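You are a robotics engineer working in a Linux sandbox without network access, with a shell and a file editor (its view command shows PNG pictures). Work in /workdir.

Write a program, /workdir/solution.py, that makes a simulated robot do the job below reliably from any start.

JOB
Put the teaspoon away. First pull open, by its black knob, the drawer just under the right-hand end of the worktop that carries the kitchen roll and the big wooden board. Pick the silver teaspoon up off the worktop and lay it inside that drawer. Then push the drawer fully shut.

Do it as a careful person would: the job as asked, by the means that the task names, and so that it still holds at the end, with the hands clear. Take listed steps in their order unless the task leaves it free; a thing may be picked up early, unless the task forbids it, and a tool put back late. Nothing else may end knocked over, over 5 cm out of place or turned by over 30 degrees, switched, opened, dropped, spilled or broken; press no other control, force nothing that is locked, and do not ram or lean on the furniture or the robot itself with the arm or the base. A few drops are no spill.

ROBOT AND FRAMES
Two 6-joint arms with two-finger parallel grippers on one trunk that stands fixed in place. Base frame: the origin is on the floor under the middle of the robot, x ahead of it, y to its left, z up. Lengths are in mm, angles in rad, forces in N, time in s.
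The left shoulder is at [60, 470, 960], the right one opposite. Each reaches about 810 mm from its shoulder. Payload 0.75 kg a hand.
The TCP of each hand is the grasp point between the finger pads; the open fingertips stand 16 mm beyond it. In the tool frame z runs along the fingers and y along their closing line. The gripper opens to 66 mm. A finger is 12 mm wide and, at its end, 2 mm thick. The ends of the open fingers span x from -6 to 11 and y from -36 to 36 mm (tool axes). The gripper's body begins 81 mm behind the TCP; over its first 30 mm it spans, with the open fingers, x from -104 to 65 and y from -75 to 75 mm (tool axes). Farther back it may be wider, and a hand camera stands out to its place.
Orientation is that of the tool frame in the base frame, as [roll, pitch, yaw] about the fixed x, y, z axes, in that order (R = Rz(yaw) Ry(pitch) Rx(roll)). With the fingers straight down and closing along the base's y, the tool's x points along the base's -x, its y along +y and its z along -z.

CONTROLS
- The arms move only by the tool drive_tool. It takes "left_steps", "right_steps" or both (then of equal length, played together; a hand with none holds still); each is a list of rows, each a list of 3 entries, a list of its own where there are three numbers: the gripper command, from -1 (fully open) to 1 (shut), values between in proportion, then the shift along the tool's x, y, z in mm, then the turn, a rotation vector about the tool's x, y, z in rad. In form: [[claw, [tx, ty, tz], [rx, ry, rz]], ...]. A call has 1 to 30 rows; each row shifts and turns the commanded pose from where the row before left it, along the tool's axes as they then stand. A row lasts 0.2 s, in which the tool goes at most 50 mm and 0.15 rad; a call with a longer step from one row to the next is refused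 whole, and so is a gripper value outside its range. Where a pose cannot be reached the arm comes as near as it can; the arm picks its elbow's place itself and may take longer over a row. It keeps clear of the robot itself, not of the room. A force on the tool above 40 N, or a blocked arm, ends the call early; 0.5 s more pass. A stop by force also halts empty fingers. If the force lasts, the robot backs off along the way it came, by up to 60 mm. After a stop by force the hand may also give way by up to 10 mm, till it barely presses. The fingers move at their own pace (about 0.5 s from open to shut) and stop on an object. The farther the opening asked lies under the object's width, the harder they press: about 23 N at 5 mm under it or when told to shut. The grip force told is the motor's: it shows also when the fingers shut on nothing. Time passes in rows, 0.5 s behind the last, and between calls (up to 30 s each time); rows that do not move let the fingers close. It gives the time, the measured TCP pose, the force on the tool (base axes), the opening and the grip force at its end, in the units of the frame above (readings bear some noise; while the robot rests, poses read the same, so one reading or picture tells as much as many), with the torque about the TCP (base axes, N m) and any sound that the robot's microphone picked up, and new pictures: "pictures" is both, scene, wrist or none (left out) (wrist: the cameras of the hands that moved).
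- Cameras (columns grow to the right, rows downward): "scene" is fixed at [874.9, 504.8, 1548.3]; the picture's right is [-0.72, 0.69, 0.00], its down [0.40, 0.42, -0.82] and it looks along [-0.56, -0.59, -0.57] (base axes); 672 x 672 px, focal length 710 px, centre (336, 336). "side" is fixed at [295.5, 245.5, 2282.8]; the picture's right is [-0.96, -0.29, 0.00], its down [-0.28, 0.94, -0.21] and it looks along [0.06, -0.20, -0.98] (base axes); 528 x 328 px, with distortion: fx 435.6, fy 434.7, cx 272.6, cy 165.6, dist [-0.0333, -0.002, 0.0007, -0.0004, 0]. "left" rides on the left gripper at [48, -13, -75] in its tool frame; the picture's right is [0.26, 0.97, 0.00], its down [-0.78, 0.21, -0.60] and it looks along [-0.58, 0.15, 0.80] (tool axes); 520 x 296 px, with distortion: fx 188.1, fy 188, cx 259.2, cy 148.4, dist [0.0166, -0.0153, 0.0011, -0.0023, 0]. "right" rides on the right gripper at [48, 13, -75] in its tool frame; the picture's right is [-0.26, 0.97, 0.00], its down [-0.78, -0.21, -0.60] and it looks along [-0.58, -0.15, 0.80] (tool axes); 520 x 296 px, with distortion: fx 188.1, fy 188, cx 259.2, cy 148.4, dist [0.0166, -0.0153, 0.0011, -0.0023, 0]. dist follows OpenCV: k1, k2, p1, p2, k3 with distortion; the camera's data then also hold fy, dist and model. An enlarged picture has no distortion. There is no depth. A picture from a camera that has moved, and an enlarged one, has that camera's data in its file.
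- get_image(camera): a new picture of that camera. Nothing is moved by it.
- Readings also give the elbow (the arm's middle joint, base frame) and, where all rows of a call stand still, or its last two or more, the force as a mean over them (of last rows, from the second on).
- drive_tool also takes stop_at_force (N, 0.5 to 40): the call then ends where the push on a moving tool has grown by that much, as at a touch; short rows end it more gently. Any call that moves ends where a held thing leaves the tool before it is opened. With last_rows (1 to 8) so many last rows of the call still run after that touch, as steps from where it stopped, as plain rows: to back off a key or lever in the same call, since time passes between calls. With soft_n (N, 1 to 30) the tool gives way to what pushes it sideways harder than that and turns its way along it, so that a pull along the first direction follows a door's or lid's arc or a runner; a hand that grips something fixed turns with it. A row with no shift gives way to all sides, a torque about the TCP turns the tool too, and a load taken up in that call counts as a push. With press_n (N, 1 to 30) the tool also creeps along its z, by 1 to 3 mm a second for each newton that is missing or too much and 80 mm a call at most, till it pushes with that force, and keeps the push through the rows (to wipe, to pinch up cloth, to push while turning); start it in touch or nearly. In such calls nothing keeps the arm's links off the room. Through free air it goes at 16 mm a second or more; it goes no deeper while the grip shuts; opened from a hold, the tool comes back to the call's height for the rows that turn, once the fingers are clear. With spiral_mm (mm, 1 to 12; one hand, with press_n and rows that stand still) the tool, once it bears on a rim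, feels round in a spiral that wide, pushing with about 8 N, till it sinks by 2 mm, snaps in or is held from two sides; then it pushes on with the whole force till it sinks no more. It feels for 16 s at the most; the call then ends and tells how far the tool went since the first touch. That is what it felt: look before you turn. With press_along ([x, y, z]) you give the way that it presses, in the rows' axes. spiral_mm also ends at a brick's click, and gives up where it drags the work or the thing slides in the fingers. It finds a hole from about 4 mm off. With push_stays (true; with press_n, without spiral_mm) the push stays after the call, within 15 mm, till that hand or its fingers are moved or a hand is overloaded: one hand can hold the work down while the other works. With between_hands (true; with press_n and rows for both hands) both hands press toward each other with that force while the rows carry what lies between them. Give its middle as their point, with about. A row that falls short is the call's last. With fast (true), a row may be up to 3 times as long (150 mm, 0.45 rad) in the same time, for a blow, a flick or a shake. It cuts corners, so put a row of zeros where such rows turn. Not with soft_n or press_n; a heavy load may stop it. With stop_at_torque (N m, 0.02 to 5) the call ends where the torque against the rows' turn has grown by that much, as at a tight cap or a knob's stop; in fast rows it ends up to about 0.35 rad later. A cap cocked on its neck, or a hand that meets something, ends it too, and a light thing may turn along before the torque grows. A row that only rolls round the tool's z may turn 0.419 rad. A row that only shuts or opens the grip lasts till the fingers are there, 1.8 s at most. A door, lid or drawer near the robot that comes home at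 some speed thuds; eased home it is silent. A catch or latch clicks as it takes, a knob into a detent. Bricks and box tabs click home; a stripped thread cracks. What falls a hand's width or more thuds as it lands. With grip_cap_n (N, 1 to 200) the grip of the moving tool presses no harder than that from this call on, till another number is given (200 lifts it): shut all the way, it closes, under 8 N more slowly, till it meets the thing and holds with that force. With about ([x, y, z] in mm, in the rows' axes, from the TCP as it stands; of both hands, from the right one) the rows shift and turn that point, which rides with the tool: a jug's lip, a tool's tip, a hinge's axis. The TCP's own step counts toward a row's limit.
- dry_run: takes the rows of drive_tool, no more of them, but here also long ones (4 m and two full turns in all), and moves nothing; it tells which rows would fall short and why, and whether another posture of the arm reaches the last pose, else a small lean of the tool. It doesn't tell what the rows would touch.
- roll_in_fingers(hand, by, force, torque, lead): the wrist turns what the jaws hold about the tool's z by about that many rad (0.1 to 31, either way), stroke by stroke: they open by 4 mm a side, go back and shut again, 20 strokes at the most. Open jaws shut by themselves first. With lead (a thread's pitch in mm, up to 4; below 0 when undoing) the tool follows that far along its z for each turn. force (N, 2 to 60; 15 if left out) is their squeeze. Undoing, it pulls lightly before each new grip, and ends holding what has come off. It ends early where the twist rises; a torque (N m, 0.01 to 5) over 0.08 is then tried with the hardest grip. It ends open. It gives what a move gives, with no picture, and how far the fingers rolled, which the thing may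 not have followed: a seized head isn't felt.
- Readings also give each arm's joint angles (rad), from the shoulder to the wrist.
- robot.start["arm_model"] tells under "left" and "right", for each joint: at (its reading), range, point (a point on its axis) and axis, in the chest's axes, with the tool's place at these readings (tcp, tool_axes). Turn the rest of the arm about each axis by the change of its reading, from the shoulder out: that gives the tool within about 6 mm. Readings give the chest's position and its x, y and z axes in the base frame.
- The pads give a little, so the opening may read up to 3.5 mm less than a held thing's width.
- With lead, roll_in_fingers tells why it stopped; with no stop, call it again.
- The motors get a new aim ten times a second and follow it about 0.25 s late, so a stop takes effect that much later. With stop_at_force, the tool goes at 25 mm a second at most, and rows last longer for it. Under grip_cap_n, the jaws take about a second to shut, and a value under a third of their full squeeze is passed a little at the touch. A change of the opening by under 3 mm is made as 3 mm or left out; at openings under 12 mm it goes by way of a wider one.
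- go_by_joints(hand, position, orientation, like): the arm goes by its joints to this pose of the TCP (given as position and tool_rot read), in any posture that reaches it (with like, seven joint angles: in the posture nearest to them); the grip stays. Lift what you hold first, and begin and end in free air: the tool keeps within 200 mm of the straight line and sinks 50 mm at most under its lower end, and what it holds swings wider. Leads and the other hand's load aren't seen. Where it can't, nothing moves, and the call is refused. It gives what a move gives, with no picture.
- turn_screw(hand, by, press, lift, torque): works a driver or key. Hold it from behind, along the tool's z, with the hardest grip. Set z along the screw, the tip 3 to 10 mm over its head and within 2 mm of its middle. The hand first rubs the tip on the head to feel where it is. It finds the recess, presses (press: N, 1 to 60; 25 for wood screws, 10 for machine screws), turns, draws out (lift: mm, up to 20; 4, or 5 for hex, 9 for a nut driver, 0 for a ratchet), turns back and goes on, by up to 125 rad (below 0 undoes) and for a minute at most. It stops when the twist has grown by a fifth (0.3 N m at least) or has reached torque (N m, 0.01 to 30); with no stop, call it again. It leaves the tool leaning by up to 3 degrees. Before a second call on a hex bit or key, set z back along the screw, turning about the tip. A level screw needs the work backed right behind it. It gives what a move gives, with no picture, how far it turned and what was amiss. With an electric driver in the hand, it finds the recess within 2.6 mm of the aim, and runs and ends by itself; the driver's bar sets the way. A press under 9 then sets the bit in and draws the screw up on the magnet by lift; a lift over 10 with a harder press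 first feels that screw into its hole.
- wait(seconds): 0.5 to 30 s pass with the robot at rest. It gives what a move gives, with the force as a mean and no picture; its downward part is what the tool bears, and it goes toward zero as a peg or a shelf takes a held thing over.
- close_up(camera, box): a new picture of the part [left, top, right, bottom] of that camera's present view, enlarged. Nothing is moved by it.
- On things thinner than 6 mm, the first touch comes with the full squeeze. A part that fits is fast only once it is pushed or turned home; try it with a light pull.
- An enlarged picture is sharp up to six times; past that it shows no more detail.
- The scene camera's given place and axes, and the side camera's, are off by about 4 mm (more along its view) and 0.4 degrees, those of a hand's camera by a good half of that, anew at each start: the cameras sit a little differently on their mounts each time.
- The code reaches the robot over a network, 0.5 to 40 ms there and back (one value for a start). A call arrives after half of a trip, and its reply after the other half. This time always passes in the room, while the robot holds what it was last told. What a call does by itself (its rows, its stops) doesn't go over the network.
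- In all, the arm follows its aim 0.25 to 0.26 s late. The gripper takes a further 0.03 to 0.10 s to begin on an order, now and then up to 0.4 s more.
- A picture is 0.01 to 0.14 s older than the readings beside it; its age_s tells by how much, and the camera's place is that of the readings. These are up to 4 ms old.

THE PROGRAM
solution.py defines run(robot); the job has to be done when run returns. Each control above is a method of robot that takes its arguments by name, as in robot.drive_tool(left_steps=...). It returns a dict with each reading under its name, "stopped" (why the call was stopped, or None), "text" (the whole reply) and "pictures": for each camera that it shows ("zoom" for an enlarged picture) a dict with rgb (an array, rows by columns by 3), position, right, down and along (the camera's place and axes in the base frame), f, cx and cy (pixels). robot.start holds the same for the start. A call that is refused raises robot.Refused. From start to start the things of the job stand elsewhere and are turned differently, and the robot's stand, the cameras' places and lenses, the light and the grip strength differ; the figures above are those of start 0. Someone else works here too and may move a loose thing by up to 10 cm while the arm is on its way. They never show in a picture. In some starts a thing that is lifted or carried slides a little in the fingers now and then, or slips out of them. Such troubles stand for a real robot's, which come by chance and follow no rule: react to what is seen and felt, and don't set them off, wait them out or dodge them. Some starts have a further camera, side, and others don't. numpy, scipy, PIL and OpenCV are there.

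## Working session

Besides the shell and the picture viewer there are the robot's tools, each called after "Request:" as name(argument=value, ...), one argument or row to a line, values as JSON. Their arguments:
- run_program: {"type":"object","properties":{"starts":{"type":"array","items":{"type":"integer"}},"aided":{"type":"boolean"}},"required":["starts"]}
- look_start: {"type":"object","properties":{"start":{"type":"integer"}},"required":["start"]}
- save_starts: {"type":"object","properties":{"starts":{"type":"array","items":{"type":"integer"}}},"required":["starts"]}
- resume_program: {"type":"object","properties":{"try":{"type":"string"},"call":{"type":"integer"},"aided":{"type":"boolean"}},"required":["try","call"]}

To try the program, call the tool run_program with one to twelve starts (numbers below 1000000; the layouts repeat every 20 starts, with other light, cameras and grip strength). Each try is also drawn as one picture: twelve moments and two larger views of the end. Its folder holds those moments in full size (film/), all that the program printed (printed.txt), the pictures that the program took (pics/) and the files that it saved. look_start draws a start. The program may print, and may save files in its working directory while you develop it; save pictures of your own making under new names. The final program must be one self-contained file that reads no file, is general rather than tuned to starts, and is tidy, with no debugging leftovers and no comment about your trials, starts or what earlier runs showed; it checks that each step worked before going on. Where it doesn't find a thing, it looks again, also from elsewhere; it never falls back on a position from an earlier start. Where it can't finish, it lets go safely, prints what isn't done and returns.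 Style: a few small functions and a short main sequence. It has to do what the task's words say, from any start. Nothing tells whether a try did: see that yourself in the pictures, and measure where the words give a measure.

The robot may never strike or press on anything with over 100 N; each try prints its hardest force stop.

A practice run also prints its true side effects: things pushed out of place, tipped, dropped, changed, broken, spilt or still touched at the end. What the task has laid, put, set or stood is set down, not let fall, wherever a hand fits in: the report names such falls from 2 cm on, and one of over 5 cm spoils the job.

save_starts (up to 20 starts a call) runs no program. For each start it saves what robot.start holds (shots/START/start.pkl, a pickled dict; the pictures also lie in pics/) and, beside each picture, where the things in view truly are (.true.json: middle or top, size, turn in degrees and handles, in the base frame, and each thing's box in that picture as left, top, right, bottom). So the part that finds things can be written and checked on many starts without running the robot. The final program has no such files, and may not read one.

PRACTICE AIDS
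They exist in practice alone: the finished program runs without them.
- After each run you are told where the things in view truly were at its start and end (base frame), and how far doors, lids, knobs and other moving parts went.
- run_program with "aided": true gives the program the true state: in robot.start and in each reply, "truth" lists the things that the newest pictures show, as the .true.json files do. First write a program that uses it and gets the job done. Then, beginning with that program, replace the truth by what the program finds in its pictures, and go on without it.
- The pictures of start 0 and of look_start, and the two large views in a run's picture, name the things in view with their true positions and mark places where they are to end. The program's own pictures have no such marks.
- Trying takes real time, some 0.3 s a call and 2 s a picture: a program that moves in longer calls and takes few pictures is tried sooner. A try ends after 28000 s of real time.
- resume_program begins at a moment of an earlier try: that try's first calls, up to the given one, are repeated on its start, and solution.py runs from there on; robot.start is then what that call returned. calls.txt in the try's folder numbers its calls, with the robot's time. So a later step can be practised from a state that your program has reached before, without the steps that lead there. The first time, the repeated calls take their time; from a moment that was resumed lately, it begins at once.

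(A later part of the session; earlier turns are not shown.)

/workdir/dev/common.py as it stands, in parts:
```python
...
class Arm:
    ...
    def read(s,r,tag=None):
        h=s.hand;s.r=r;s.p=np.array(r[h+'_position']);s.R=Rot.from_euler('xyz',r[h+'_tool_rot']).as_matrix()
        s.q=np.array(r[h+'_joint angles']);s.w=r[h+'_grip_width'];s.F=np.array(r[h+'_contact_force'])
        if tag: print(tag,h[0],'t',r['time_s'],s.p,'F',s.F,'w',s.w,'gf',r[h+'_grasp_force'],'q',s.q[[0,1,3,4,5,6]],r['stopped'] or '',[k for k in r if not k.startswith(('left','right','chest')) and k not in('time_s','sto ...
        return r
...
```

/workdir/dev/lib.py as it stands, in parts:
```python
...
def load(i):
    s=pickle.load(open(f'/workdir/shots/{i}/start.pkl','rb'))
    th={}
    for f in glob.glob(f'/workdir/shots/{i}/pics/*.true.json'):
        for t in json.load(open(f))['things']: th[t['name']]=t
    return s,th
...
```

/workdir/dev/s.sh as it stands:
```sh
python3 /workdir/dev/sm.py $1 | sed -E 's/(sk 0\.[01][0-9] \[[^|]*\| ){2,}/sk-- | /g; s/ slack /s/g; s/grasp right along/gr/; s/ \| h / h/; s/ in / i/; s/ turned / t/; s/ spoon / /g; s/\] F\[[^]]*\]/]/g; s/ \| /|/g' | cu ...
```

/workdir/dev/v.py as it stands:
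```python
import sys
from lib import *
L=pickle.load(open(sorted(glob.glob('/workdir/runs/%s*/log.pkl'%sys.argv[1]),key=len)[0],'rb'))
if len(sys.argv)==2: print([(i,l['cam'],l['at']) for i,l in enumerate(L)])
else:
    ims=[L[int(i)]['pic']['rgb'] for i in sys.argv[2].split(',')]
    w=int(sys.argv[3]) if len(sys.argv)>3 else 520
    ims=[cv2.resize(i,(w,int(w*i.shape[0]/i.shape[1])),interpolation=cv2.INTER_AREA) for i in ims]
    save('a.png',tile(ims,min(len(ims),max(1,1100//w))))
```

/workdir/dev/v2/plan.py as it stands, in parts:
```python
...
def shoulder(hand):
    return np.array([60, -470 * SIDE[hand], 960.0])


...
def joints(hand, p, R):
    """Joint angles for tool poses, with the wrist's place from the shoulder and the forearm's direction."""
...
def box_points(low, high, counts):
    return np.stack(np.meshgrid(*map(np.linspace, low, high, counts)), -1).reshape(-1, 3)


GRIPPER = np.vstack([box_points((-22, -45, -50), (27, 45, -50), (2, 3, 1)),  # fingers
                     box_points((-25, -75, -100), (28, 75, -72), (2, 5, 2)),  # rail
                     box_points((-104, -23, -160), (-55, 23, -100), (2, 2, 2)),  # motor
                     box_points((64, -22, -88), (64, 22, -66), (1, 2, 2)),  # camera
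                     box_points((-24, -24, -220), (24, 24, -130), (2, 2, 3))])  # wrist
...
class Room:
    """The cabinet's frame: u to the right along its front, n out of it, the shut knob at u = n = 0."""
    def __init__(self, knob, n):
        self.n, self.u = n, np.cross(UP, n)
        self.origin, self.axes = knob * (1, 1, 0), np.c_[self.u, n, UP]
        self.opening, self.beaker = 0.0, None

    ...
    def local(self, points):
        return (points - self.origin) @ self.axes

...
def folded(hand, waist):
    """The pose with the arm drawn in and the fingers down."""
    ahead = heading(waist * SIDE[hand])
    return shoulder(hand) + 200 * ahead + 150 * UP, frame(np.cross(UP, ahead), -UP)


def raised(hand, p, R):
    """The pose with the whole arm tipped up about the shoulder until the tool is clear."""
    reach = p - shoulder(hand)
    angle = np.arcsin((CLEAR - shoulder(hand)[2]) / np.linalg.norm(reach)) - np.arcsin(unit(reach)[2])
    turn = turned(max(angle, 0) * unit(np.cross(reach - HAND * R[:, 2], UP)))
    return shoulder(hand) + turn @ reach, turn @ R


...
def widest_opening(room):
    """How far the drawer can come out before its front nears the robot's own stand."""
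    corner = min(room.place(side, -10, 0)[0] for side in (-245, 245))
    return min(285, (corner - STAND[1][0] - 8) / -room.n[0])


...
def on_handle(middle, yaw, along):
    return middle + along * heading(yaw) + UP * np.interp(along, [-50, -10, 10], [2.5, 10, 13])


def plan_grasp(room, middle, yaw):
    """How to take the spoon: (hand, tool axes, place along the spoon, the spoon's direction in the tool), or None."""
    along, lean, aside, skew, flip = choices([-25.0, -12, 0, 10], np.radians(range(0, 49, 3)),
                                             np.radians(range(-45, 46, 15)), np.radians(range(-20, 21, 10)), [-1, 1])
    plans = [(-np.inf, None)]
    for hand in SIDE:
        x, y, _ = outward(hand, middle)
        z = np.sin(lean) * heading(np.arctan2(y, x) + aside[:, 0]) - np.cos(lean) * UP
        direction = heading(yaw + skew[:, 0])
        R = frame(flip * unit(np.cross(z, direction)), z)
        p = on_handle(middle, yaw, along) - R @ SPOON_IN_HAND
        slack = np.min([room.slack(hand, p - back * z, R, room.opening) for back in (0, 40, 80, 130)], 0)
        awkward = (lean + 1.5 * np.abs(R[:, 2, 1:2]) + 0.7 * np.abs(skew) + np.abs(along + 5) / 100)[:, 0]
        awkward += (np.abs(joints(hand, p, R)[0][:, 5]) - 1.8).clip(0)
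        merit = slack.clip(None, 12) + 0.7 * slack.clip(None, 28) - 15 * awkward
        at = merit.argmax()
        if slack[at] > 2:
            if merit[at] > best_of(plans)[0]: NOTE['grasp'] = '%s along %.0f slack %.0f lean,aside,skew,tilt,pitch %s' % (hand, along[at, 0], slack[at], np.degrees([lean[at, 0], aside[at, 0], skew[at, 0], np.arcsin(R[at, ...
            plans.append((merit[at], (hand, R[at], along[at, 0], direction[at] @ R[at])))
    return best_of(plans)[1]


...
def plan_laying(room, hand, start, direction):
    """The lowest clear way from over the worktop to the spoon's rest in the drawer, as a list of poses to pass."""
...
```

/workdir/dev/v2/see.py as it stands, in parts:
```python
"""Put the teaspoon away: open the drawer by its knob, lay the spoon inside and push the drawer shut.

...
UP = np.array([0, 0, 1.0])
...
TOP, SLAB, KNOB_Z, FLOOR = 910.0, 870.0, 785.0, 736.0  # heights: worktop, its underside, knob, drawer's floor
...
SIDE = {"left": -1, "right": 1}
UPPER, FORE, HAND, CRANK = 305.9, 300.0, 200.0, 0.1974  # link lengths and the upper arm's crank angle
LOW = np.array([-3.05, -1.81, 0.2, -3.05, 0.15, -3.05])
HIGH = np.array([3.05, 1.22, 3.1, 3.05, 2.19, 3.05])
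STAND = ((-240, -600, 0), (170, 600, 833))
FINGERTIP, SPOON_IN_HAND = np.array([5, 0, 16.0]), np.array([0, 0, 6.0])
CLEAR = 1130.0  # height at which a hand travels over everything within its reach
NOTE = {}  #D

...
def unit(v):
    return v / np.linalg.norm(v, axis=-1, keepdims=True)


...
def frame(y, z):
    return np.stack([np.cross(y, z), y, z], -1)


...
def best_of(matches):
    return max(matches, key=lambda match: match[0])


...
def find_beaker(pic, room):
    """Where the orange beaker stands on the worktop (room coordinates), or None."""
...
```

View /workdir/dev/a.png

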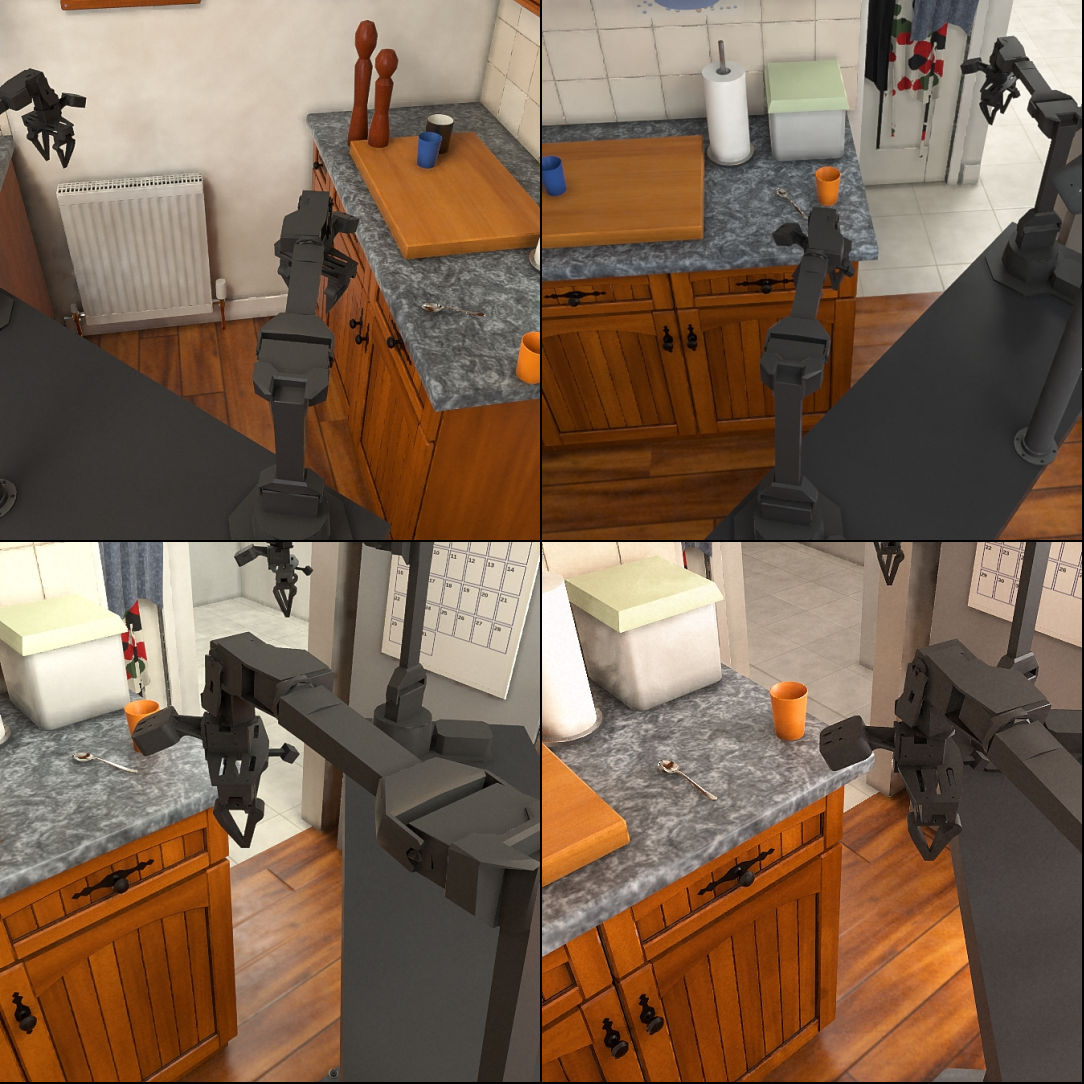

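```bash
cd /workdir/dev && python3 - <<'E'
s=open('plan.py').read()
s=s.replace('''def raised(hand, p, R):''','''def plan_parking(room, hand, eye):
    """The waist angle at which the folded arm is best out of a camera's view of the knob's track and the worktop."""
    track, stone = box_points((-30, 0, KNOB_Z), (130, 285, KNOB_Z), (2, 6, 1)), box_points((-60, -250, TOP), (200, 0, TOP), (3, 3, 1))
    sights = unit(room.origin + np.vstack([track, stone]) @ room.axes.T - eye)

    def clearance(waist):
        p, R = folded(hand, waist)
        _, wrist, forearm = joints(hand, p, R)
        bones = np.linspace([0 * wrist, wrist], wrist - FORE * forearm, 5).reshape(-1, 3)
        points = np.vstack([p + GRIPPER @ R.T, shoulder(hand) + bones])
        return np.linalg.norm(np.cross(points[:, None] - eye, sights), axis=-1).min(0).clip(0, 120).mean()
    NOTE['park'] = [round(clearance(w)) for w in (-0.8, -1.3, -1.8, -0.3, 0.2, -2.3)]  #D
    return max((-0.8, -1.3, -1.8, -0.3), key=clearance)


def raised(hand, p, R):''')
open('plan.py','w').write(s)
E
cat > t33.py <<'E'
from lib import *
import lib,os
from plan import *
import see
for i in sorted(int(x) for x in os.listdir('../shots'))+[43]:
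    s,th=load(i if i!=43 else 3);k,n,u=lib.frame(th)
    eye=np.array(s['pictures']['scene']['position']) if i!=43 else np.array([-340,1660,2180.])
    r=Room(k,n);out=[]
    for h in SIDE:
        w=plan_parking(r,h,eye);out.append((w,see.NOTE['park']))
    if any(o[1][0]<120 for o in out): print(i,eye.round(),out)
E
python3 t33.py
```

```text
3 [ 135.  649. 1599.] [(-1.3, [110, 120, 120, 72, 29, 114]), (-0.8, [120, 120, 120, 120, 120, 120])]
9 [ 233.  661. 1483.] [(-1.3, [95, 120, 120, 39, 25, 120]), (-0.8, [120, 120, 120, 120, 120, 120])]
24 [ 232. -723. 1652.] [(-0.8, [120, 120, 120, 120, 120, 120]), (-1.3, [116, 120, 120, 75, 44, 120])]
900002 [-466. -819. 1900.] [(-0.8, [120, 120, 120, 120, 120, 120]), (-1.8, [27, 43, 60, 34, 60, 77])]
900003 [ 220.  738. 1498.] [(-1.8, [62, 119, 120, 26, 19, 120]), (-0.8, [120, 120, 120, 120, 120, 120])]
900009 [ 297.  989. 1644.] [(-1.3, [111, 120, 120, 71, 78, 120]), (-0.8, [120, 120, 120, 120, 120, 120])]
900019 [ 315.  965. 1735.] [(-1.3, [114, 120, 120, 78, 64, 120]), (-0.8, [120, 120, 120, 120, 120, 120])]
900023 [-380.  940. 2178.] [(-0.8, [105, 101, 96, 102, 83, 95]), (-0.8, [120, 120, 120, 120, 120, 120])]
43 [-340. 1660. 2180.] [(-1.8, [52, 64, 93, 42, 35, 105]), (-0.8, [120, 120, 120, 120, 120, 120])]
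```

```bash
cd /workdir/dev && python3 - <<'E'
s=open('plan.py').read()
a=s.index('def plan_parking');b=s.index('def raised(')
s=s[:a]+'''def plan_parking(room, hand, eye):
    """Where the folded arm least hides the knob's track and the worktop from a camera: (clearance, waist angle)."""
    track = box_points((-30, 0, KNOB_Z), (130, 285, KNOB_Z), (2, 6, 1))
    stone = box_points((-60, -250, TOP), (200, 0, TOP), (3, 3, 1))
    sights, plans = unit(room.origin + np.vstack([track, stone]) @ room.axes.T - eye), []
    for waist in (-0.8, -1.3, -1.8, -0.3):
        p, R = folded(hand, waist)
        _, wrist, forearm = joints(hand, p, R)
        bones = shoulder(hand) + np.linspace([0 * wrist, wrist], wrist - FORE * forearm, 5).reshape(-1, 3)
        points = np.vstack([p + GRIPPER @ R.T, bones])
        plans.append((np.linalg.norm(np.cross(points[:, None] - eye, sights), axis=-1).min(0).clip(0, 110).mean(), waist))
    return best_of(plans)


'''+s[b:]
s=s.replace("self.opening, self.beaker = 0.0, None","self.opening, self.beaker, self.cameras = 0.0, None, []")
open('plan.py','w').write(s)
E
cat > t34.py <<'E'
from lib import *
import lib,os,sys
from plan import *
import see,plan
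src=open('plan.py').read()
for i in range(20):
    s,th=load(i);k,n,u=lib.frame(th)
    r=Room(k,n);r.opening=widest_opening(r)
    b=[t for t in th.values() if 'orange' in t['name']]
    r.beaker=r.local(np.array(b[0]['centre']))[:2] if b else None
    sp=th['teaspoon'];m=np.array(sp['centre'],float);m[2]=TOP
    f=find_spoon
    for dy in (0,):
        yaw=np.radians(sp['yaw'])+float(sys.argv[1])
        p=plan_grasp(r,m,yaw)
        if not p: print(i,None);continue
        hand,R,along,d=p
        print(i,see.NOTE['grasp'].replace('lean,aside,skew,tilt,pitch',''),'view %.2f'%(R@unit(np.array([-73,0,126.])))[2],'q7 %.2f'%joints(hand,on_handle(m,yaw,along),R)[0][5])
E
python3 - <<'E'
import sys;sys.path.insert(0,'/workdir/dev')
from lib import *
s,th=load(0);print(list(th));print(th['teaspoon'])
E
grep -h "scene spoon" /workdir/runs/036_start0/trace.txt; python3 t34.py 0
```

```text
['cutlery drawer', 'teaspoon', 'magnetic planner']
{'name': 'teaspoon', 'centre': [598.0, -169.0, 917.0], 'size': [140.0, 29.0, 14.0], 'yaw': 12.0, 'tilt': 0, 'foot_top_z': [910.0, 924.0], 'handles': [[579.0, -173.0, 917.0]]}
## scene spoon 0.59 [ 29. -37.] 12.0
0 right along -12 slack 40  [ 18. -15.   0.   1.  18.] view -0.67 q7 0.36
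1 right along 0 slack 32  [ 30.  30. -10.  -2. -30.] view -0.50 q7 -0.75
2 right along 0 slack 30  [ 18. -15.   0.  13. -12.] view -0.72 q7 1.14
3 right along 0 slack 34  [ 24. -30.   0.   4.  24.] view -0.59 q7 0.83
4 None
5 right along 0 slack 28  [18. 15.  0. 16. -8.] view -0.89 q7 1.72
6 right along 0 slack 27  [ 33. -30.  20.   3. -33.] view -0.45 q7 0.81
7 right along 0 slack 36  [ 33. -30.   0.  -0. -33.] view -0.45 q7 0.73
8 right along 0 slack 31  [ 6. 45.  0. -4.  4.] view -0.82 q7 -1.56
9 right along 0 slack 31  [ 36.   0. -10.   1. -36.] view -0.41 q7 0.04
10 right along 0 slack 29  [ 12.  15.   0. -10.  -6.] view -0.79 q7 -1.34
11 right along 0 slack 42  [ 12. -15.   0.  -1. -12.] view -0.74 q7 0.19
12 right along -12 slack 31  [ 21. -30.   0.  12.  17.] view -0.66 q7 1.28
13 right along 0 slack 27  [ 36.  45. -20.  -5. -36.] view -0.41 q7 -1.20
14 right along 0 slack 30  [ 30.  45. -10.  -3. -30.] view -0.50 q7 -1.10
15 right along 0 slack 36  [ 21. -15.   0.  17. -12.] view -0.70 q7 1.28
16 right along 0 slack 30  [ 12.  45.   0.  -5. -11.] view -0.75 q7 -1.32
17 right along -12 slack 35  [ 30. -30.  20.   1.  30.] view -0.50 q7 0.77
18 right along -12 slack 29  [ 6. 45.  0.  1.  6.] view -0.81 q7 -0.75
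19 right along -12 slack 36  [ 27. -15.   0.  -4.  27.] view -0.55 q7 0.21
```

```bash
cd /workdir/dev && ./s.sh 048_start46 2500; ./s.sh 048_start53 1800; for r in /workdir/runs/0{31,32,33,34,35,36,45,46,47,48}_start*; do grep -E "^## (grasp|hand spoon)" $r/trace.txt | sed -E 's/## grasp right along//; s/slack [0-9]+ lean,aside,skew,tilt,pitch//; s/## hand spoon ([0-9.]+).*/\1/' | tr -d '\n' | sed -E 's/ +/ /g; s/\. / /g; s/0\./ ./g' | sed "s|^|${r##*/}|"; echo; done | cut -c1-170
```

```text
048_start46 sk 0.36 [4.1 1.2/0.0|right 0->127s20 [-39 18]|hk 26 31 37 39|w25.2 [2.2 -0.5 5.8]|lean -0.20 27.5/25.2|pull 124.0/122.7|sk 0.39 [0.9 122.7/123.0|left 123->285s31 [33 15]|hk 44 38 42 44|w26.7 [-5.1 0.3 5.8]|pull 279.0/275.6|sk 0.45 [2 274.9/276.1|right 0.28 [175 -326] 216.0|side 0.57 [-23 -50] 160.0|scene 0.68 [-31 -38] 160.0|gr 0s31 [36 -30 20 4 -36]|hs 0.45 [-13 -26.5 0 ] -2.0 |hs 0.40 [5 -7 0] -6.0 |down [6.6 -1.1 7.5] w32.1 [-26 -41 917.] 160.0 3|drawer 0.00 0 0|scene 0.70 [-37 -36] 160.0|grasp right along 10s30 [48 -45 10 0 -48]|hs 0.33 [-40 -17.5 0 ] -4.0 |drawer 0.00 0 0|right 0.23 [204 -327] 220.0|side 0.43 [-31 -46] 164.0|grasp right along 0s32 [36 -30 20 0 -36]|hs 0.39 [-13 -17.5 0 ] -8.0 |hs 0.31 [5 -7 0] -2.0 |drawer 0.00 0 0|scene 0.70 [-37 -36] 160.0|grasp right along 10s30 [48 -45 10 0 -48]|hs 0.30 [-31 -32.5 0 ] -12.0 |drawer 0.00 0 0|right 0.23 [175 -326] 216.0|scene 0.71 [-37 -36] 160.0|grasp right along 10s30 [48 -45 10 0 -48]|hs 0.30 [-29.5 -32.5 0 ] -12.0 |drawer 0.00 0 0|left 275->61s23 [30 21]|sk 0.37 [0 65.8/65.3|right 66->0s21 [-24 21]|home 15 False/32.2|home 15 True/-0.0|sk 0.36 [-0 -0/0.0 
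048_start53 sk 0.53 [3.9 -0.3/0.0|right 0->127s20 [-39 18]|hk 43 27 37 41 41 39|w25.5 [1.8 -5.2 7.6]|lean -0.14 1.2/1.3|!F 49 N|tug 12 4.7/0.5|hk 31 33 43 42 41|w25.9 [0.1 -5.4 7.7]|lean -0.15 1.1/1.3|!F 61 N|tug 18 3.1/0.6|hk 31 33 43 43 43|w25.5 [-0.4 -5.9 6.8]|lean -0.14 1.2/1.4|!F 49 N|tug 24 3.4/0.4|hk 31 33 42 43 41|w25.5 [1.5 -5.9 8.3]|lean -0.13 0.6/1.2|!F 54 N|tug 24 3.1/0.1|sk 0.53 [0 0/0.1|left 0->285s2 [18 30]|hk 14 14 13 14 13 14 13 13|sk 0.53 [0 0/0.1|right 0->127s20 [-39 18]|hk 43 23 31 40|w25.9 [-1.2 -6 9.8]|lean -0.15 0.7/1.3|!F 52 N|tug 12 2.1/0.5|hk 33 33 40|w25.2 [3.1 -5.5 4.1]|lean -0.13 1.8/1.3|!F 43 N|tug 18 5.6/0.3|hk 29 33 42 41|w25.9 [-1.2 -6.5 9.5]|lean -0.15 1.2/1.3|!F 48 N|tug 24 3.4/0.6|hk 32 33 42 44 43|w25.5 [-0.6 -6.9 7.8]|lean -0.14 1.6/1.3|!F 56 N|tug 24 3.8/0.2|sk 0.53 [0.3 0.5/0.2|left 1->285s2 [18 33]|hk 12 13 13 13 12 12 13 13|sk 0.53 [0 0.5/0.2|right 1->127s20 [-39 18]|hk 44 33 40 42 44|w25.5 [-0.2 -6.6 8.6]|lean -0.14 1.7/1.4|!F 50 N|tug 12 4.4/0.4|hk 31 32 43 41 42|w25.9 [-0.9 -6.3 8.8]|lean -0.14 1.3/1.3|!F 53 N|tug 18 3.5/0.6|hk 32 32 41 44 44|w25.9 [-1.3 -6.4 8.2]|lean -0.14 1.3/1.3|!F 48 N|tug 24 3.2/0.6|hk 31 32 42 44 43|w25.2 [0.5 -6.4 6.6]|lean -0.13 1.4/1.4|!F 56 N|tug 24 4.2/0.0|sk 0.53 [0 0.5/0.0|left 1->285s2 [18 33]|hk 13 13 12 13 13 12 13 13|sk 0.53 [0 0.5/0.0 
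031_start1 0 [ 36 45 0 0 -36.] .69 .66
031_start2 0 [ 27 -45 10 2 -27.] .53 .49
031_start3 -12 [ 24 -45 0 -1 24.] .66 .49
032_start10 0 [ 9 0 0 -9 -3.] .47 .51
032_start11 0 [ 9 -30 0 -3 -8.] .65 .47
032_start12 0 [ 21 -30 0 12 17.] .75 .09 -12 [ 3 -15 0 2 2.] .73 .72
032_start5 0 [ 15 30 0 11 -1 .] .77 .74

032_start7 0 [ 30 -30 0 -1 -3 .] .63 .62
032_start8 0 [ 0 -45 0 -0  .] .71 .59
032_start9 0 [ 36 0 0 -6 -36.] .70 .62
033_start5 0 [ 18 30 0 14 -12.] .72 .21 -25 [ 18 -30 0 16 8.] .72 .72
034_start13 0 [ 24 15 0 21 -12.] .70 .69
034_start14 0 [ 30 45 -10 -4 -3 .] .70 .07 10 [ 39 30 -20 -5 -39.] .66 .58
034_start15 0 [ 33 -45 20 1 -33.] .63 .65
034_start16 0 [ 9 30 0 -6 -7.] .55 .37
034_start17 -25 [ 36 -45 -10 13 34.] .69 .67
034_start18 0 [ 9 -45 -10 -9 3.] .73 .10 10 [ 21 0 -10 -10 19.] .61 .54 0 [ 27 -45 0 2 -27.] .12 -25 [ 45 -45 20 -43 14.] .40 .36 -12 [ 36 30 -20 -3 36.] .31 .11 -25 [ 45
034_start19 -12 [15 0 0 2 15.] .71 .67
034_start6 0 [ 33 -30 20 3 -33.] .38 .49
035_start16 0 [ 9 30 0 -6 -7.] .71 .70
036_start0 0 [ 18 -15 0 1 18.] .53 .56
036_start3 -12 [ 27 -45 0 -1 27.] .50 .53


045_start31 10 [ 9 -15 0 -1 -9.] .70 .67
046_start22 0 [ 18 -15 0 14 -12.] .74 .75

046_start25 0 [21 15 0 19 -9.] .69 .69
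046_start29 0 [ 21 15 0 2 -21.] .63 .66
046_start32 -12 [ 21 -30 0 11 18.] .72 .09 -12 [ 9 -30 0 6 7.] .68 .67
046_start38 0 [ 12 -45 0 -12 2.] .77 .71
047_start18 0 [ 9 -30 -10 -8 5.] .78 .74
047_start38 0 [ 12 -45 0 -12 2.] .78 .71
047_start58 -12 [ 9 -45 0 -9 1.] .13 0 [ 21 -15 -10 -15 15.] .62 .66
048_start43 -12 [ 24 -45 0 -1 24.] .54 .55
048_start46 0 [ 36 -30 20 4 -36.] .45 .40 10 [ 48 -45 10 0 -48.] .33 0 [ 36 -30 20 0 -36.] .39 .31 10 [ 48 -45 10 0 -48.] .30 10 [ 48 -45 10 0 -48.] .30
048_start47 0 [ 36 -30 0 -1 -36.] .71 .14 0 [ 21 -30 0 5 -2 .] .71 .73
048_start50 0 [ 15 -30 0 14 5.] .66 .60

048_start55 0 [ 30 -45 20 1 -3 .] .68 .66
048_start57 -25 [ 36 -45 -10 14 34.] .58 .57
048_start59 -12 [ 27 -15 0 -3 27.] .45 .50
```

```bash
cd /workdir/dev && grep -n -A22 -m1 "^## grasp" /workdir/runs/048_start46/trace.txt | sed -E 's/ +/ /g; s/\. / /g; s/\.\]/]/g; s/\[ /[/g' | cut -c1-190; python3 v.py 048_start46
```

```text
63:## grasp right along 0 slack 31 lean,aside,skew,tilt,pitch [36 -30 20 4 -36]
64-107.4 r [487 -65 1107] F[4 3 -5] w54.3 g0 q[0 -0.51 1.89 0 1.77 -0 ] | 276.1 spoon [-26 -42 917] 160.0 0
65-109.1 r [54 12 1118] F[22 -0 -10] w54.3 g0 q[0.8 0.39 1.01 -0.43 1.15 0.91] | 276.1 spoon [-26 -42 917] 160.0 0
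66-110.8 r [7 3 1002] F[28 -0 -8] w66.0 g0 q[0.79 0.65 0.93 -0.44 1.09 0.91] | 276.1 spoon [-26 -42 917] 160.0 0
67-111.7 r [22 6 968] F[-29 2 2] w66.0 g0 q[0.79 0.62 1.07 -0.47 1.02 0.97] | 276.1 spoon [-26 -42 917] 160.0 0
68-## hand spoon 0.45 [-13 -26.5 0 ] -2.0 tool [-12.8 -22.8 78.1]
69-112.9 r [37 -8 964] F[-25 -1 2] w66.0 g0 q[0.76 0.55 1.22 -0.48 0.92 0.99] | 276.1 spoon [-26 -42 917] 160.0 0
70-## hand spoon 0.40 [5 -7 0] -6.0 tool [-18.7 -10.6 79.4]
71-114.7 r [2 -55 966] F[27 3 -5] w32.1 g0 q[0.68 0.68 0.99 -0.41 0.94 0.85] | 276.1 spoon [-26 -42 917] 160.0 0
72-115.8 r [1 -55 950] F[20 1 -1] w32.1 g0 q[0.68 0.71 0.98 -0.41 0.94 0.85] | 276.1 spoon [-26 -42 917] 160.0 0
73-118.7 r [-2 -56 932] F[-0 -0 6] w32.1 g0 q[0.68 0.73 1.02 -0.44 0.87 0.9 ] | 276.1 spoon [-26 -41 917] 160.0 2
74-120.4 r [-2 -56 932] F[-3 -1 10] w32.1 g0 q[0.68 0.73 1.02 -0.44 0.87 0.9 ] | 276.1 spoon [-26 -41 917] 160.0 3
75-## down [6.6 -1.1 7.5]
76-121.3 r [-1 -56 924] F[-6 -1 6] w0.0 g25 q[0.68 0.74 1.03 -0.45 0.87 0.91] | 276.1 spoon [-23 -44 917] 159.0 11
77-122.0 r [-1 -56 923] F[-6 -0 6] w0.0 g25 q[0.68 0.74 1.03 -0.45 0.87 0.91] | 276.1 spoon [-23 -44 917] 159.0 11
78-122.9 r [-1 -56 922] F[3 2 2] w30.0 g0 q[0.68 0.74 1.03 -0.44 0.87 0.91] | 276.1 spoon [-32 -39 917] 163.0 22
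79-124.6 r [0 -55 954] F[11 1 -8] w30.0 g0 q[0.68 0.74 0.91 -0.39 1.02 0.83] | 276.1 spoon [-32 -39 917] 163.0 22
80-126.7 r [23 -52 1125] F[-1 -1 -6] w30.0 g0 q[0.68 0.46 0.92 -0.39 1.02 0.82] | 276.1 spoon [-32 -39 917] 163.0 22
81-128.5 r [492 -77 1108] F[-7 -6 8] w30.0 g0 q[-0.05 -0.49 1.88 -0.01 1.76 0.01] | 276.1 spoon [-32 -39 917] 163.0 22
82-130.0 r [629 -128 1106] F[-1 -7 4] w30.0 g0 q[-0.8 -0.49 1.88 0 1.77 0 ] | 276.1 spoon [-32 -39 917] 163.0 22
83-## drawer spoon 0.00 0 0
84-## scene spoon 0.70 [-37 -36] 160.0
85-## grasp right along 10 slack 30 lean,aside,skew,tilt,pitch [48 -45 10 0 -48]
[(0, 'scene', 7), (1, 'scene', 7), (2, 'right', 13), (3, 'right', 15), (4, 'right', 17), (5, 'right', 19), (6, 'scene', 32), (7, 'left', 38), (8, 'left', 40), (9, 'left', 42), (10, 'left', 44), (11, 'scene', 54), (12, 'scene', 55), (13, 'right', 57), (14, 'right', 57), (15, 'right', 57), (16, 'right', 57), (17, 'right', 57), (18, 'side', 60), (19, 'side', 60), (20, 'side', 60), (21, 'side', 60), (22, 'side', 60), (23, 'scene', 61), (24, 'scene', 61), (25, 'right', 67), (26, 'right', 69), (27, 'scene', 82), (28, 'scene', 83), (29, 'scene', 83), (30, 'right', 89), (31, 'scene', 95), (32, 'right', 98), (33, 'right', 98), (34, 'right', 98), (35, 'right', 98), (36, 'right', 98), (37, 'side', 101), (38, 'side', 101), (39, 'side', 101), (40, 'side', 101), (41, 'side', 101), (42, 'right', 107), (43, 'right', 109), (44, 'scene', 115), (45, 'scene', 116), (46, 'scene', 116), (47, 'right', 122), (48, 'scene', 128), (49, 'right', 131), (50, 'right', 131), (51, 'right', 131), (52, 'right', 131), (53, 'right', 131), (54, 'scene', 134), (55, 'scene', 134), (56, 'right', 140), (57, 'scene', 146), (58, 'scene', 156), (59, 'scene', 172)]
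```

```bash
cd /workdir/dev && python3 v.py 048_start46 24,25,26,30 520; cat x2.py | head -5; grep -n "tool \[" /workdir/runs/0{31,32,34,35,36,46,47,48}_start*/trace.txt | grep "hand spoon" | sed -E 's/.*runs.//; s/.trace.txt:[0-9]+:## hand spoon//; s/ +/ /g; s/\. / /g' | awk '$2>0.36' | cut -c1-90 | head -70
```

```text
def now(arm): return [t for t in arm.reply['truth'] if t['name']=='cutlery drawer'][0]['now']
def run(robot):
    arms = {hand: Arm(robot, hand) for hand in SIDE}
    try:
        for arm in arms.values(): arm.move(*raised(arm.hand, arm.p, arm.R, 1130))
031_start1 0.69 [ 640 -160.7 910 ] 252.0 tool [-0.6 -1.8 93.5]
031_start1 0.66 [ 640.8 -157 908 ] 252.0 tool [ 3 -0.3 48 ]
031_start2 0.53 [ 678.7 -501.1 890 ] 120.0 tool [ 9.6 -17.9 106.1]
031_start2 0.49 [ 678.9 -502.6 894 ] 120.0 tool [ 2 -3.5 44.3]
031_start3 0.66 [ 623.2 -198.5 905 ] 344.0 tool [ -3.7 -16.4 91.5]
031_start3 0.49 [ 623.2 -200.7 907 ] 341.0 tool [-19.8 -6.6 32.6]
032_start10 0.47 [ 549.5 -156.5 890 ] 287.0 tool [ -2.9 3.4 108.2]
032_start10 0.51 [ 549.9 -148.4 882 ] 284.0 tool [-9.8 2.7 60 ]
032_start11 0.65 [ 584.4 -236.1 900 ] 196.0 tool [-4.6 7.7 94.6]
032_start11 0.47 [ 591.4 -236.4 892 ] 199.0 tool [-0.7 0.9 61 ]
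032_start12 0.75 [ 632.1 -216.7 890 ] 317.0 tool [ 8.1 -8.4 109.9]
032_start12 0.73 [ 542.8 -210.3 890 ] 317.0 tool [-9.6 -3.3 98.5]
032_start12 0.72 [ 543.7 -210.3 898 ] 317.0 tool [-12.9 2.1 29.2]
032_start5 0.77 [ 617.8 -217.8 890 ] 284.0 tool [-12.6 10 105.6]
032_start5 0.74 [ 615.5 -214.9 892 ] 287.0 tool [-1.2 -1.2 48.3]
032_start7 0.63 [ 682.9 -244.7 905 ] 169.0 tool [ 4.8 5.6 96.8]
032_start7 0.62 [ 687.5 -246.4 897 ] 169.0 tool [ 2.1 0.2 53.7]
032_start8 0.71 [ 523.8 -212.8 890 ] 116.0 tool [ -7.1 -11.7 105 ]
032_start8 0.59 [ 522.1 -213.3 894 ] 116.0 tool [ 0.8 2 51.6]
032_start9 0.70 [ 659.6 -108.2 895 ] 220.0 tool [ 10.6 -13.8 102.1]
032_start9 0.62 [ 660.4 -102.4 901 ] 217.0 tool [ 0.1 2 40.1]
034_start13 0.70 [0.5 6.5 0 ] 2.0 tool [ 2.1 -7.4 92.3]
034_start13 0.69 [0.5 2 0 ] 0.0 tool [ 1.2 2.4 45.9]
034_start14 0.70 [-7 12.5 0 ] 0.0 tool [-0.4 13.9 91.1]
034_start14 0.66 [-10 9.5 0 ] 2.0 tool [-1.4 18.8 93.6]
034_start14 0.58 [-1 -4 0.] 0.0 tool [ 4.2 1.1 53.9]
034_start15 0.63 [ -7 -13 0.] 0.0 tool [ 11.5 -16.4 86.7]
034_start15 0.65 [ 5 -5.5 0 ] 0.0 tool [-2 -4.3 49.5]
034_start16 0.55 [-1 14 0.] 0.0 tool [-12.4 -0.7 85.9]
034_start16 0.37 [0.5 5 0 ] -4.0 tool [-3.9 -0.2 56.2]
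034_start17 0.69 [ 2 -7 0.] 2.0 tool [-15.6 -6.4 103.6]
034_start17 0.67 [-1 2 0.] -2.0 tool [-13.6 4.2 60.1]
034_start18 0.73 [-1 -8.5 0 ] -2.0 tool [ 6 -4.5 88.5]
034_start18 0.61 [ 0.5 -10 0 ] -4.0 tool [22.3 -6.1 89.3]
034_start18 0.54 [-1 -1 0.] 2.0 tool [13.2 -3.1 47.4]
034_start18 0.40 [36.5 21.5 0 ] -2.0 tool [-16.3 2.3 86 ]
034_start18 0.41 [35 21.5 0 ] -4.0 tool [-14.9 1.6 84.8]
034_start19 0.71 [ 8 12.5 0 ] 2.0 tool [-16.5 6.7 95.1]
034_start19 0.67 [-5.5 0.5 0 ] 0.0 tool [-9.1 2.5 46.5]
034_start6 0.38 [-17.5 -4 0 ] -2.0 tool [21.9 -5.4 75 ]
034_start6 0.49 [ 6.5 -7 0 ] -4.0 tool [ 4.3 -7.5 57 ]
035_start16 0.71 [ 5 -8.5 0 ] 2.0 tool [-14.8 -6 74.9]
035_start16 0.70 [ 0.5 -1 0 ] 0.0 tool [-22.4 1.2 63.4]
036_start0 0.53 [ 9.5 -1 0 ] 0.0 tool [-35.6 -1.8 78.6]
036_start0 0.56 [-1 0.5 0 ] 0.0 tool [-18.5 -0.9 81.1]
036_start3 0.50 [-14.5 -14.5 0 ] -4.0 tool [-28.3 -17.6 80.7]
036_start3 0.53 [-1 -1 0.] 0.0 tool [-29.2 -2.6 78.2]
046_start22 0.74 [ -1 -20.5 0 ] 4.0 tool [-37.8 -9.9 89.5]
046_start22 0.75 [-1 2 0.] -2.0 tool [-20.1 -7 70 ]
046_start25 0.69 [-13 2 0.] 2.0 tool [-19.9 -10.9 82.5]
046_start25 0.69 [0.5 3.5 0 ] 0.0 tool [-22.8 -5.1 61.4]
046_start29 0.63 [-1 0.5 0 ] -2.0 tool [-26.2 -2.3 78.2]
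046_start29 0.66 [0.5 0.5 0 ] 0.0 tool [-19.3 0.2 76.2]
046_start32 0.72 [-5.5 -2.5 0 ] -6.0 tool [-29.3 -8.8 92 ]
046_start32 0.68 [-1 -2.5 0 ] -4.0 tool [-36.5 -0.5 74.8]
046_start32 0.67 [ 2 -1 0.] 0.0 tool [-40.4 -1.2 59.9]
046_start38 0.77 [ -1 -23.5 0 ] -2.0 tool [-12 -20.2 78.1]
046_start38 0.71 [3.5 0.5 0 ] 0.0 tool [-28.2 1.2 63.7]
047_start18 0.78 [ -1 -10 0.] -2.0 tool [-21.3 -10.3 73.9]
047_start18 0.74 [0.5 0.5 0 ] 0.0 tool [-25 1.6 64 ]
047_start38 0.78 [ -1 -23.5 0 ] -2.0 tool [-11 -20 77.6]
047_start38 0.71 [2 0.5 0 ] 0.0 tool [-27.9 0.9 63.1]
047_start58 0.62 [ 3.5 -5.5 0 ] -2.0 tool [-24.2 -5.5 78.8]
047_start58 0.66 [ 2 -1 0.] 2.0 tool [-20.6 5.2 77.1]
048_start43 0.54 [ -1 -17.5 0 ] -4.0 tool [-41.1 -16.2 82.4]
048_start43 0.55 [ 2 -1 0.] 2.0 tool [-34.1 -2.5 76.6]
048_start46 0.45 [-13 -26.5 0 ] -2.0 tool [-12.8 -22.8 78.1]
048_start46 0.40 [ 5 -7 0.] -6.0 tool [-18.7 -10.6 79.4]
048_start46 0.39 [-13 -17.5 0 ] -8.0 tool [-12.3 -15.6 77.3]
048_start47 0.71 [-11.5 -23.5 0 ] -6.0 tool [-18.5 -22.3 79.6]
```

View /workdir/dev/a.png

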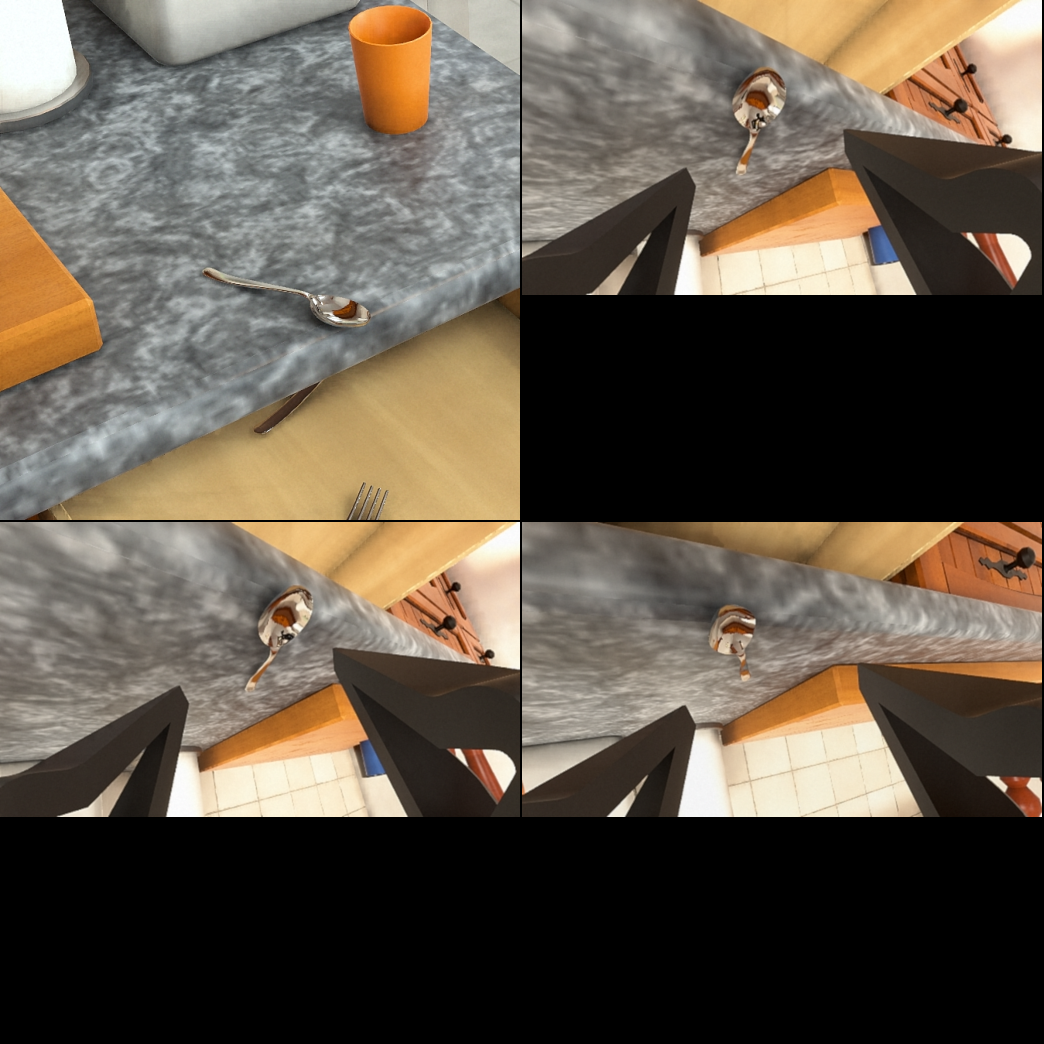

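```bash
cd /workdir/dev && python3 - <<'E'
s=open('see.py').read()
s=s.replace("LOW = np.array([-3.05, -1.81, 0.2, -3.05, 0.15, -3.05])","LOW = np.array([-3.05, -1.81, 0.2, -3.05, 0.15, -2.85])").replace("HIGH = np.array([3.05, 1.22, 3.1, 3.05, 2.19, 3.05])","HIGH = np.array([3.05, 1.22, 3.1, 3.05, 2.19, 2.85])")
s=s.replace("FINGERTIP, SPOON_IN_HAND = np.array([5, 0, 16.0]), np.array([0, 0, 6.0])\n","FINGERTIP, SPOON_IN_HAND = np.array([5, 0, 16.0]), np.array([0, 0, 6.0])\nSIGHT = np.array([-0.5, 0, 0.87])  # the way the hand camera looks at what is about to be taken, in the tool\n")
open('see.py','w').write(s)
s=open('plan.py').read()
s=s.replace('''def plan_grasp(room, middle, yaw):
    """How to take the spoon: (hand, tool axes, place along the spoon, the spoon's direction in the tool), or None."""''','''def plan_grasp(room, middle, yaw, failed):
    """How to take the spoon: (hand, tool axes, place along the spoon, the spoon's direction in the tool), or None.

    Tool axes like those that have failed are avoided.
    """''')
s=s.replace('''        awkward += (np.abs(joints(hand, p, R)[0][:, 5]) - 1.8).clip(0)
''','''        awkward += (np.abs(joints(hand, p, R)[0][:, 5]) - 1.8).clip(0) + 4 * (0.65 + R[:, 2] @ SIGHT).clip(0)
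        awkward += sum(0.8 * (1 - np.linalg.norm(R - axes, axis=(1, 2))).clip(0) for axes in failed)
''')
open('plan.py','w').write(s)
E
cat > t34.py <<'E'
from lib import *
import lib,os,sys
from plan import *
import see,plan
for i in range(20):
    s,th=load(i);k,n,u=lib.frame(th)
    r=Room(k,n);r.opening=widest_opening(r)
    r.beaker=find_beaker(s['pictures']['side'],r)
    sp=th['teaspoon'];m=np.array(sp['centre'],float);m[2]=TOP
    yaw=np.radians(sp['yaw']);failed=[];out=[]
    for k in range(3):
        p=plan_grasp(r,m,yaw,failed)
        if not p: break
        hand,R,along,d=p;failed.append(R)
        P=on_handle(m,yaw,along)
        out.append(see.NOTE['grasp'].replace('lean,aside,skew,tilt,pitch','').replace('right along','')+' v%.2f'%(R@SIGHT)[2]+' q%.1f'%joints(hand,P,R)[0][5])
        if k==0:
            plan_laying(r,hand,(P+30*UP,R),d);lay=see.NOTE['lay']
    print(i,*out,out and lay,sep=' | ')
E
python3 t34.py | sed -E 's/ +/ /g; s/\. / /g; s/\.\]/]/g; s/\[ /[/g; s/slack /s/g'
```

```text
0 | -12 s40 [18 -15 0 1 18] v-0.67 q0.4 | 0 s29 [18 0 20 -1 18] v-0.67 q-0.1 | -12 s31 [48 -30 -10 3 48] v-0.95 q-1.9 | u 80 turn 180 s47 | h 55 in 0 turned 2 s37 rot 0.6
1 | 10 s29 [24 15 0 -12 -21] v-0.62 q-0.9 | 0 s32 [30 30 10 13 -27] v-0.98 q2.0 | 10 s29 [24 15 -20 -3 -24] v-0.59 q-0.5 | u 80 turn 0 s47 | h 55 in 80 turned 2 s26 rot 0.5
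2 | 0 s30 [18 -15 0 13 -12] v-0.72 q1.1 | 0 s40 [27 -45 0 -8 -26] v-0.99 q-1.8 | 0 s36 [21 -30 20 4 -21] v-0.64 q0.8 | u 80 turn 180 s30 | h 55 in 0 turned 2 s28 rot 1.3
3 | -25 s14 [42 -45 -10 -4 42] v-0.98 q-1.7 | -12 s9 [24 -45 0 -2 24] v-0.59 q0.8 | -12 s10 [24 -45 0 2 24] v-1.00 q-2.3 | u 20 turn 185 s20 | h 120 in 0 turned 2 s17 rot 1.1
4 | []
5 | 0 s28 [18 15 0 16 -8] v-0.90 q1.7 | 0 s28 [18 15 0 -16 -8] v-0.76 q-1.4 | 0 s34 [21 30 -20 -10 -19] v-0.66 q-1.1 | u 120 turn 180 s41 | h 55 in 0 turned 2 s25 rot 2.1
6 | 0 s29 [45 -45 0 -10 -44] v-0.96 q-1.7 | 10 s30 [27 0 0 23 -15] v-0.65 q1.0 | 10 s30 [27 0 -20 -26 -7] v-0.83 q-1.8 | u 20 turn 10 s13 | h 55 in 40 turned 2 s28 rot 1.0
7 | 10 s27 [24 0 0 13 -21] v-0.62 q0.6 | 0 s33 [48 -30 0 0 -48] v-0.95 q-2.0 | 10 s27 [24 0 20 4 -24] v-0.60 q0.2 | u 80 turn 0 s47 | h 55 in 80 turned 2 s24 rot 1.0
8 | 0 s28 [6 45 0 -4 4] v-0.83 q-1.6 | 0 s31 [6 -45 0 4 -4] v-0.83 q1.7 | 0 s29 [6 -45 20 -3 -5] v-0.91 q-1.8 | u 80 turn 180 s47 | h 55 in 0 turned 2 s33 rot 1.2
9 | 10 s30 [33 0 0 -5 -33] v-0.46 q-0.2 | 10 s29 [39 30 20 -1 -39] v-0.99 q2.4 | 0 s28 [39 -15 -20 3 -39] v-0.99 q-2.8 | u 80 turn 0 s36 | h 55 in 80 turned 2 s27 rot 0.1
10 | 0 s29 [12 15 0 -10 -6] v-0.80 q-1.3 | 0 s32 [12 0 0 12 -3] v-0.88 q1.8 | 0 s37 [18 45 -20 -3 -18] v-0.68 q-1.1 | u 80 turn 0 s47 | h 55 in 0 turned 2 s50 rot 1.1
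11 | 0 s29 [12 -30 0 -4 -11] v-0.75 q0.2 | 0 s32 [12 -30 -20 -0 -12] v-0.75 q0.6 | 10 s27 [9 15 20 1 -9] v-0.78 q-0.2 | u 80 turn 0 s47 | h 55 in 0 turned 2 s46 rot 0.5
12 | -12 s31 [21 -30 0 12 17] v-0.67 q1.3 | 0 s29 [27 -45 0 -9 25] v-0.99 q-1.8 | -12 s31 [21 -30 20 5 20] v-0.64 q0.9 | u 80 turn 180 s31 | h 55 in 0 turned 2 s26 rot 1.5
13 | 0 s37 [27 15 0 -23 -14] v-0.66 q-1.4 | -12 s33 [27 15 0 23 -14] v-0.89 q1.8 | 0 s26 [24 0 -20 -19 -14] v-0.68 q-1.0 | u 80 turn 0 s47 | h 55 in 40 turned 2 s28 rot 0.9
14 | 0 s29 [21 15 0 -15 -15] v-0.69 q-1.1 | 0 s30 [30 45 0 8 -29] v-0.99 q1.8 | 0 s29 [21 15 -20 -9 -19] v-0.65 q-0.8 | u 80 turn 0 s47 | h 55 in 40 turned 2 s26 rot 0.6
15 | 0 s36 [21 -15 0 17 -12] v-0.71 q1.3 | 0 s39 [24 -30 0 -15 -19] v-0.95 q-1.8 | 0 s36 [42 -45 20 -3 -42] v-0.98 q-1.8 | u 80 turn 0 s47 | h 55 in 0 turned 2 s23 rot 1.5
16 | 0 s30 [12 45 0 -5 -11] v-0.76 q-1.3 | 0 s30 [12 45 0 5 -11] v-0.94 q1.8 | 0 s30 [12 45 -20 -1 -12] v-0.75 q-1.0 | u 80 turn 0 s31 | h 55 in 0 turned 2 s63 rot 1.0
17 | -25 s23 [36 -45 -10 -12 34] v-0.98 q-1.7 | -25 s16 [24 -30 -20 17 17] v-0.65 q1.5 | -25 s11 [24 -30 20 1 24] v-0.59 q0.7 | u 20 turn 190 s32 | h 80 in 40 turned 2 s21 rot 1.3
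18 | -12 s26 [6 -45 0 -6 1] v-0.86 q-0.7 | -12 s28 [39 30 0 8 38] v-0.98 q1.7 | -12 s28 [18 15 0 -8 16] v-0.69 q-0.8 | u 80 turn 180 s47 | h 55 in 0 turned 2 s42 rot 0.2
19 | -25 s28 [21 0 0 3 21] v-0.63 q0.2 | -25 s28 [21 0 20 -5 21] v-0.64 q-0.2 | -25 s28 [21 0 -20 10 18] v-0.66 q0.5 | u 80 turn 180 s47 | h 55 in 80 turned 2 s26 rot 0.3
```

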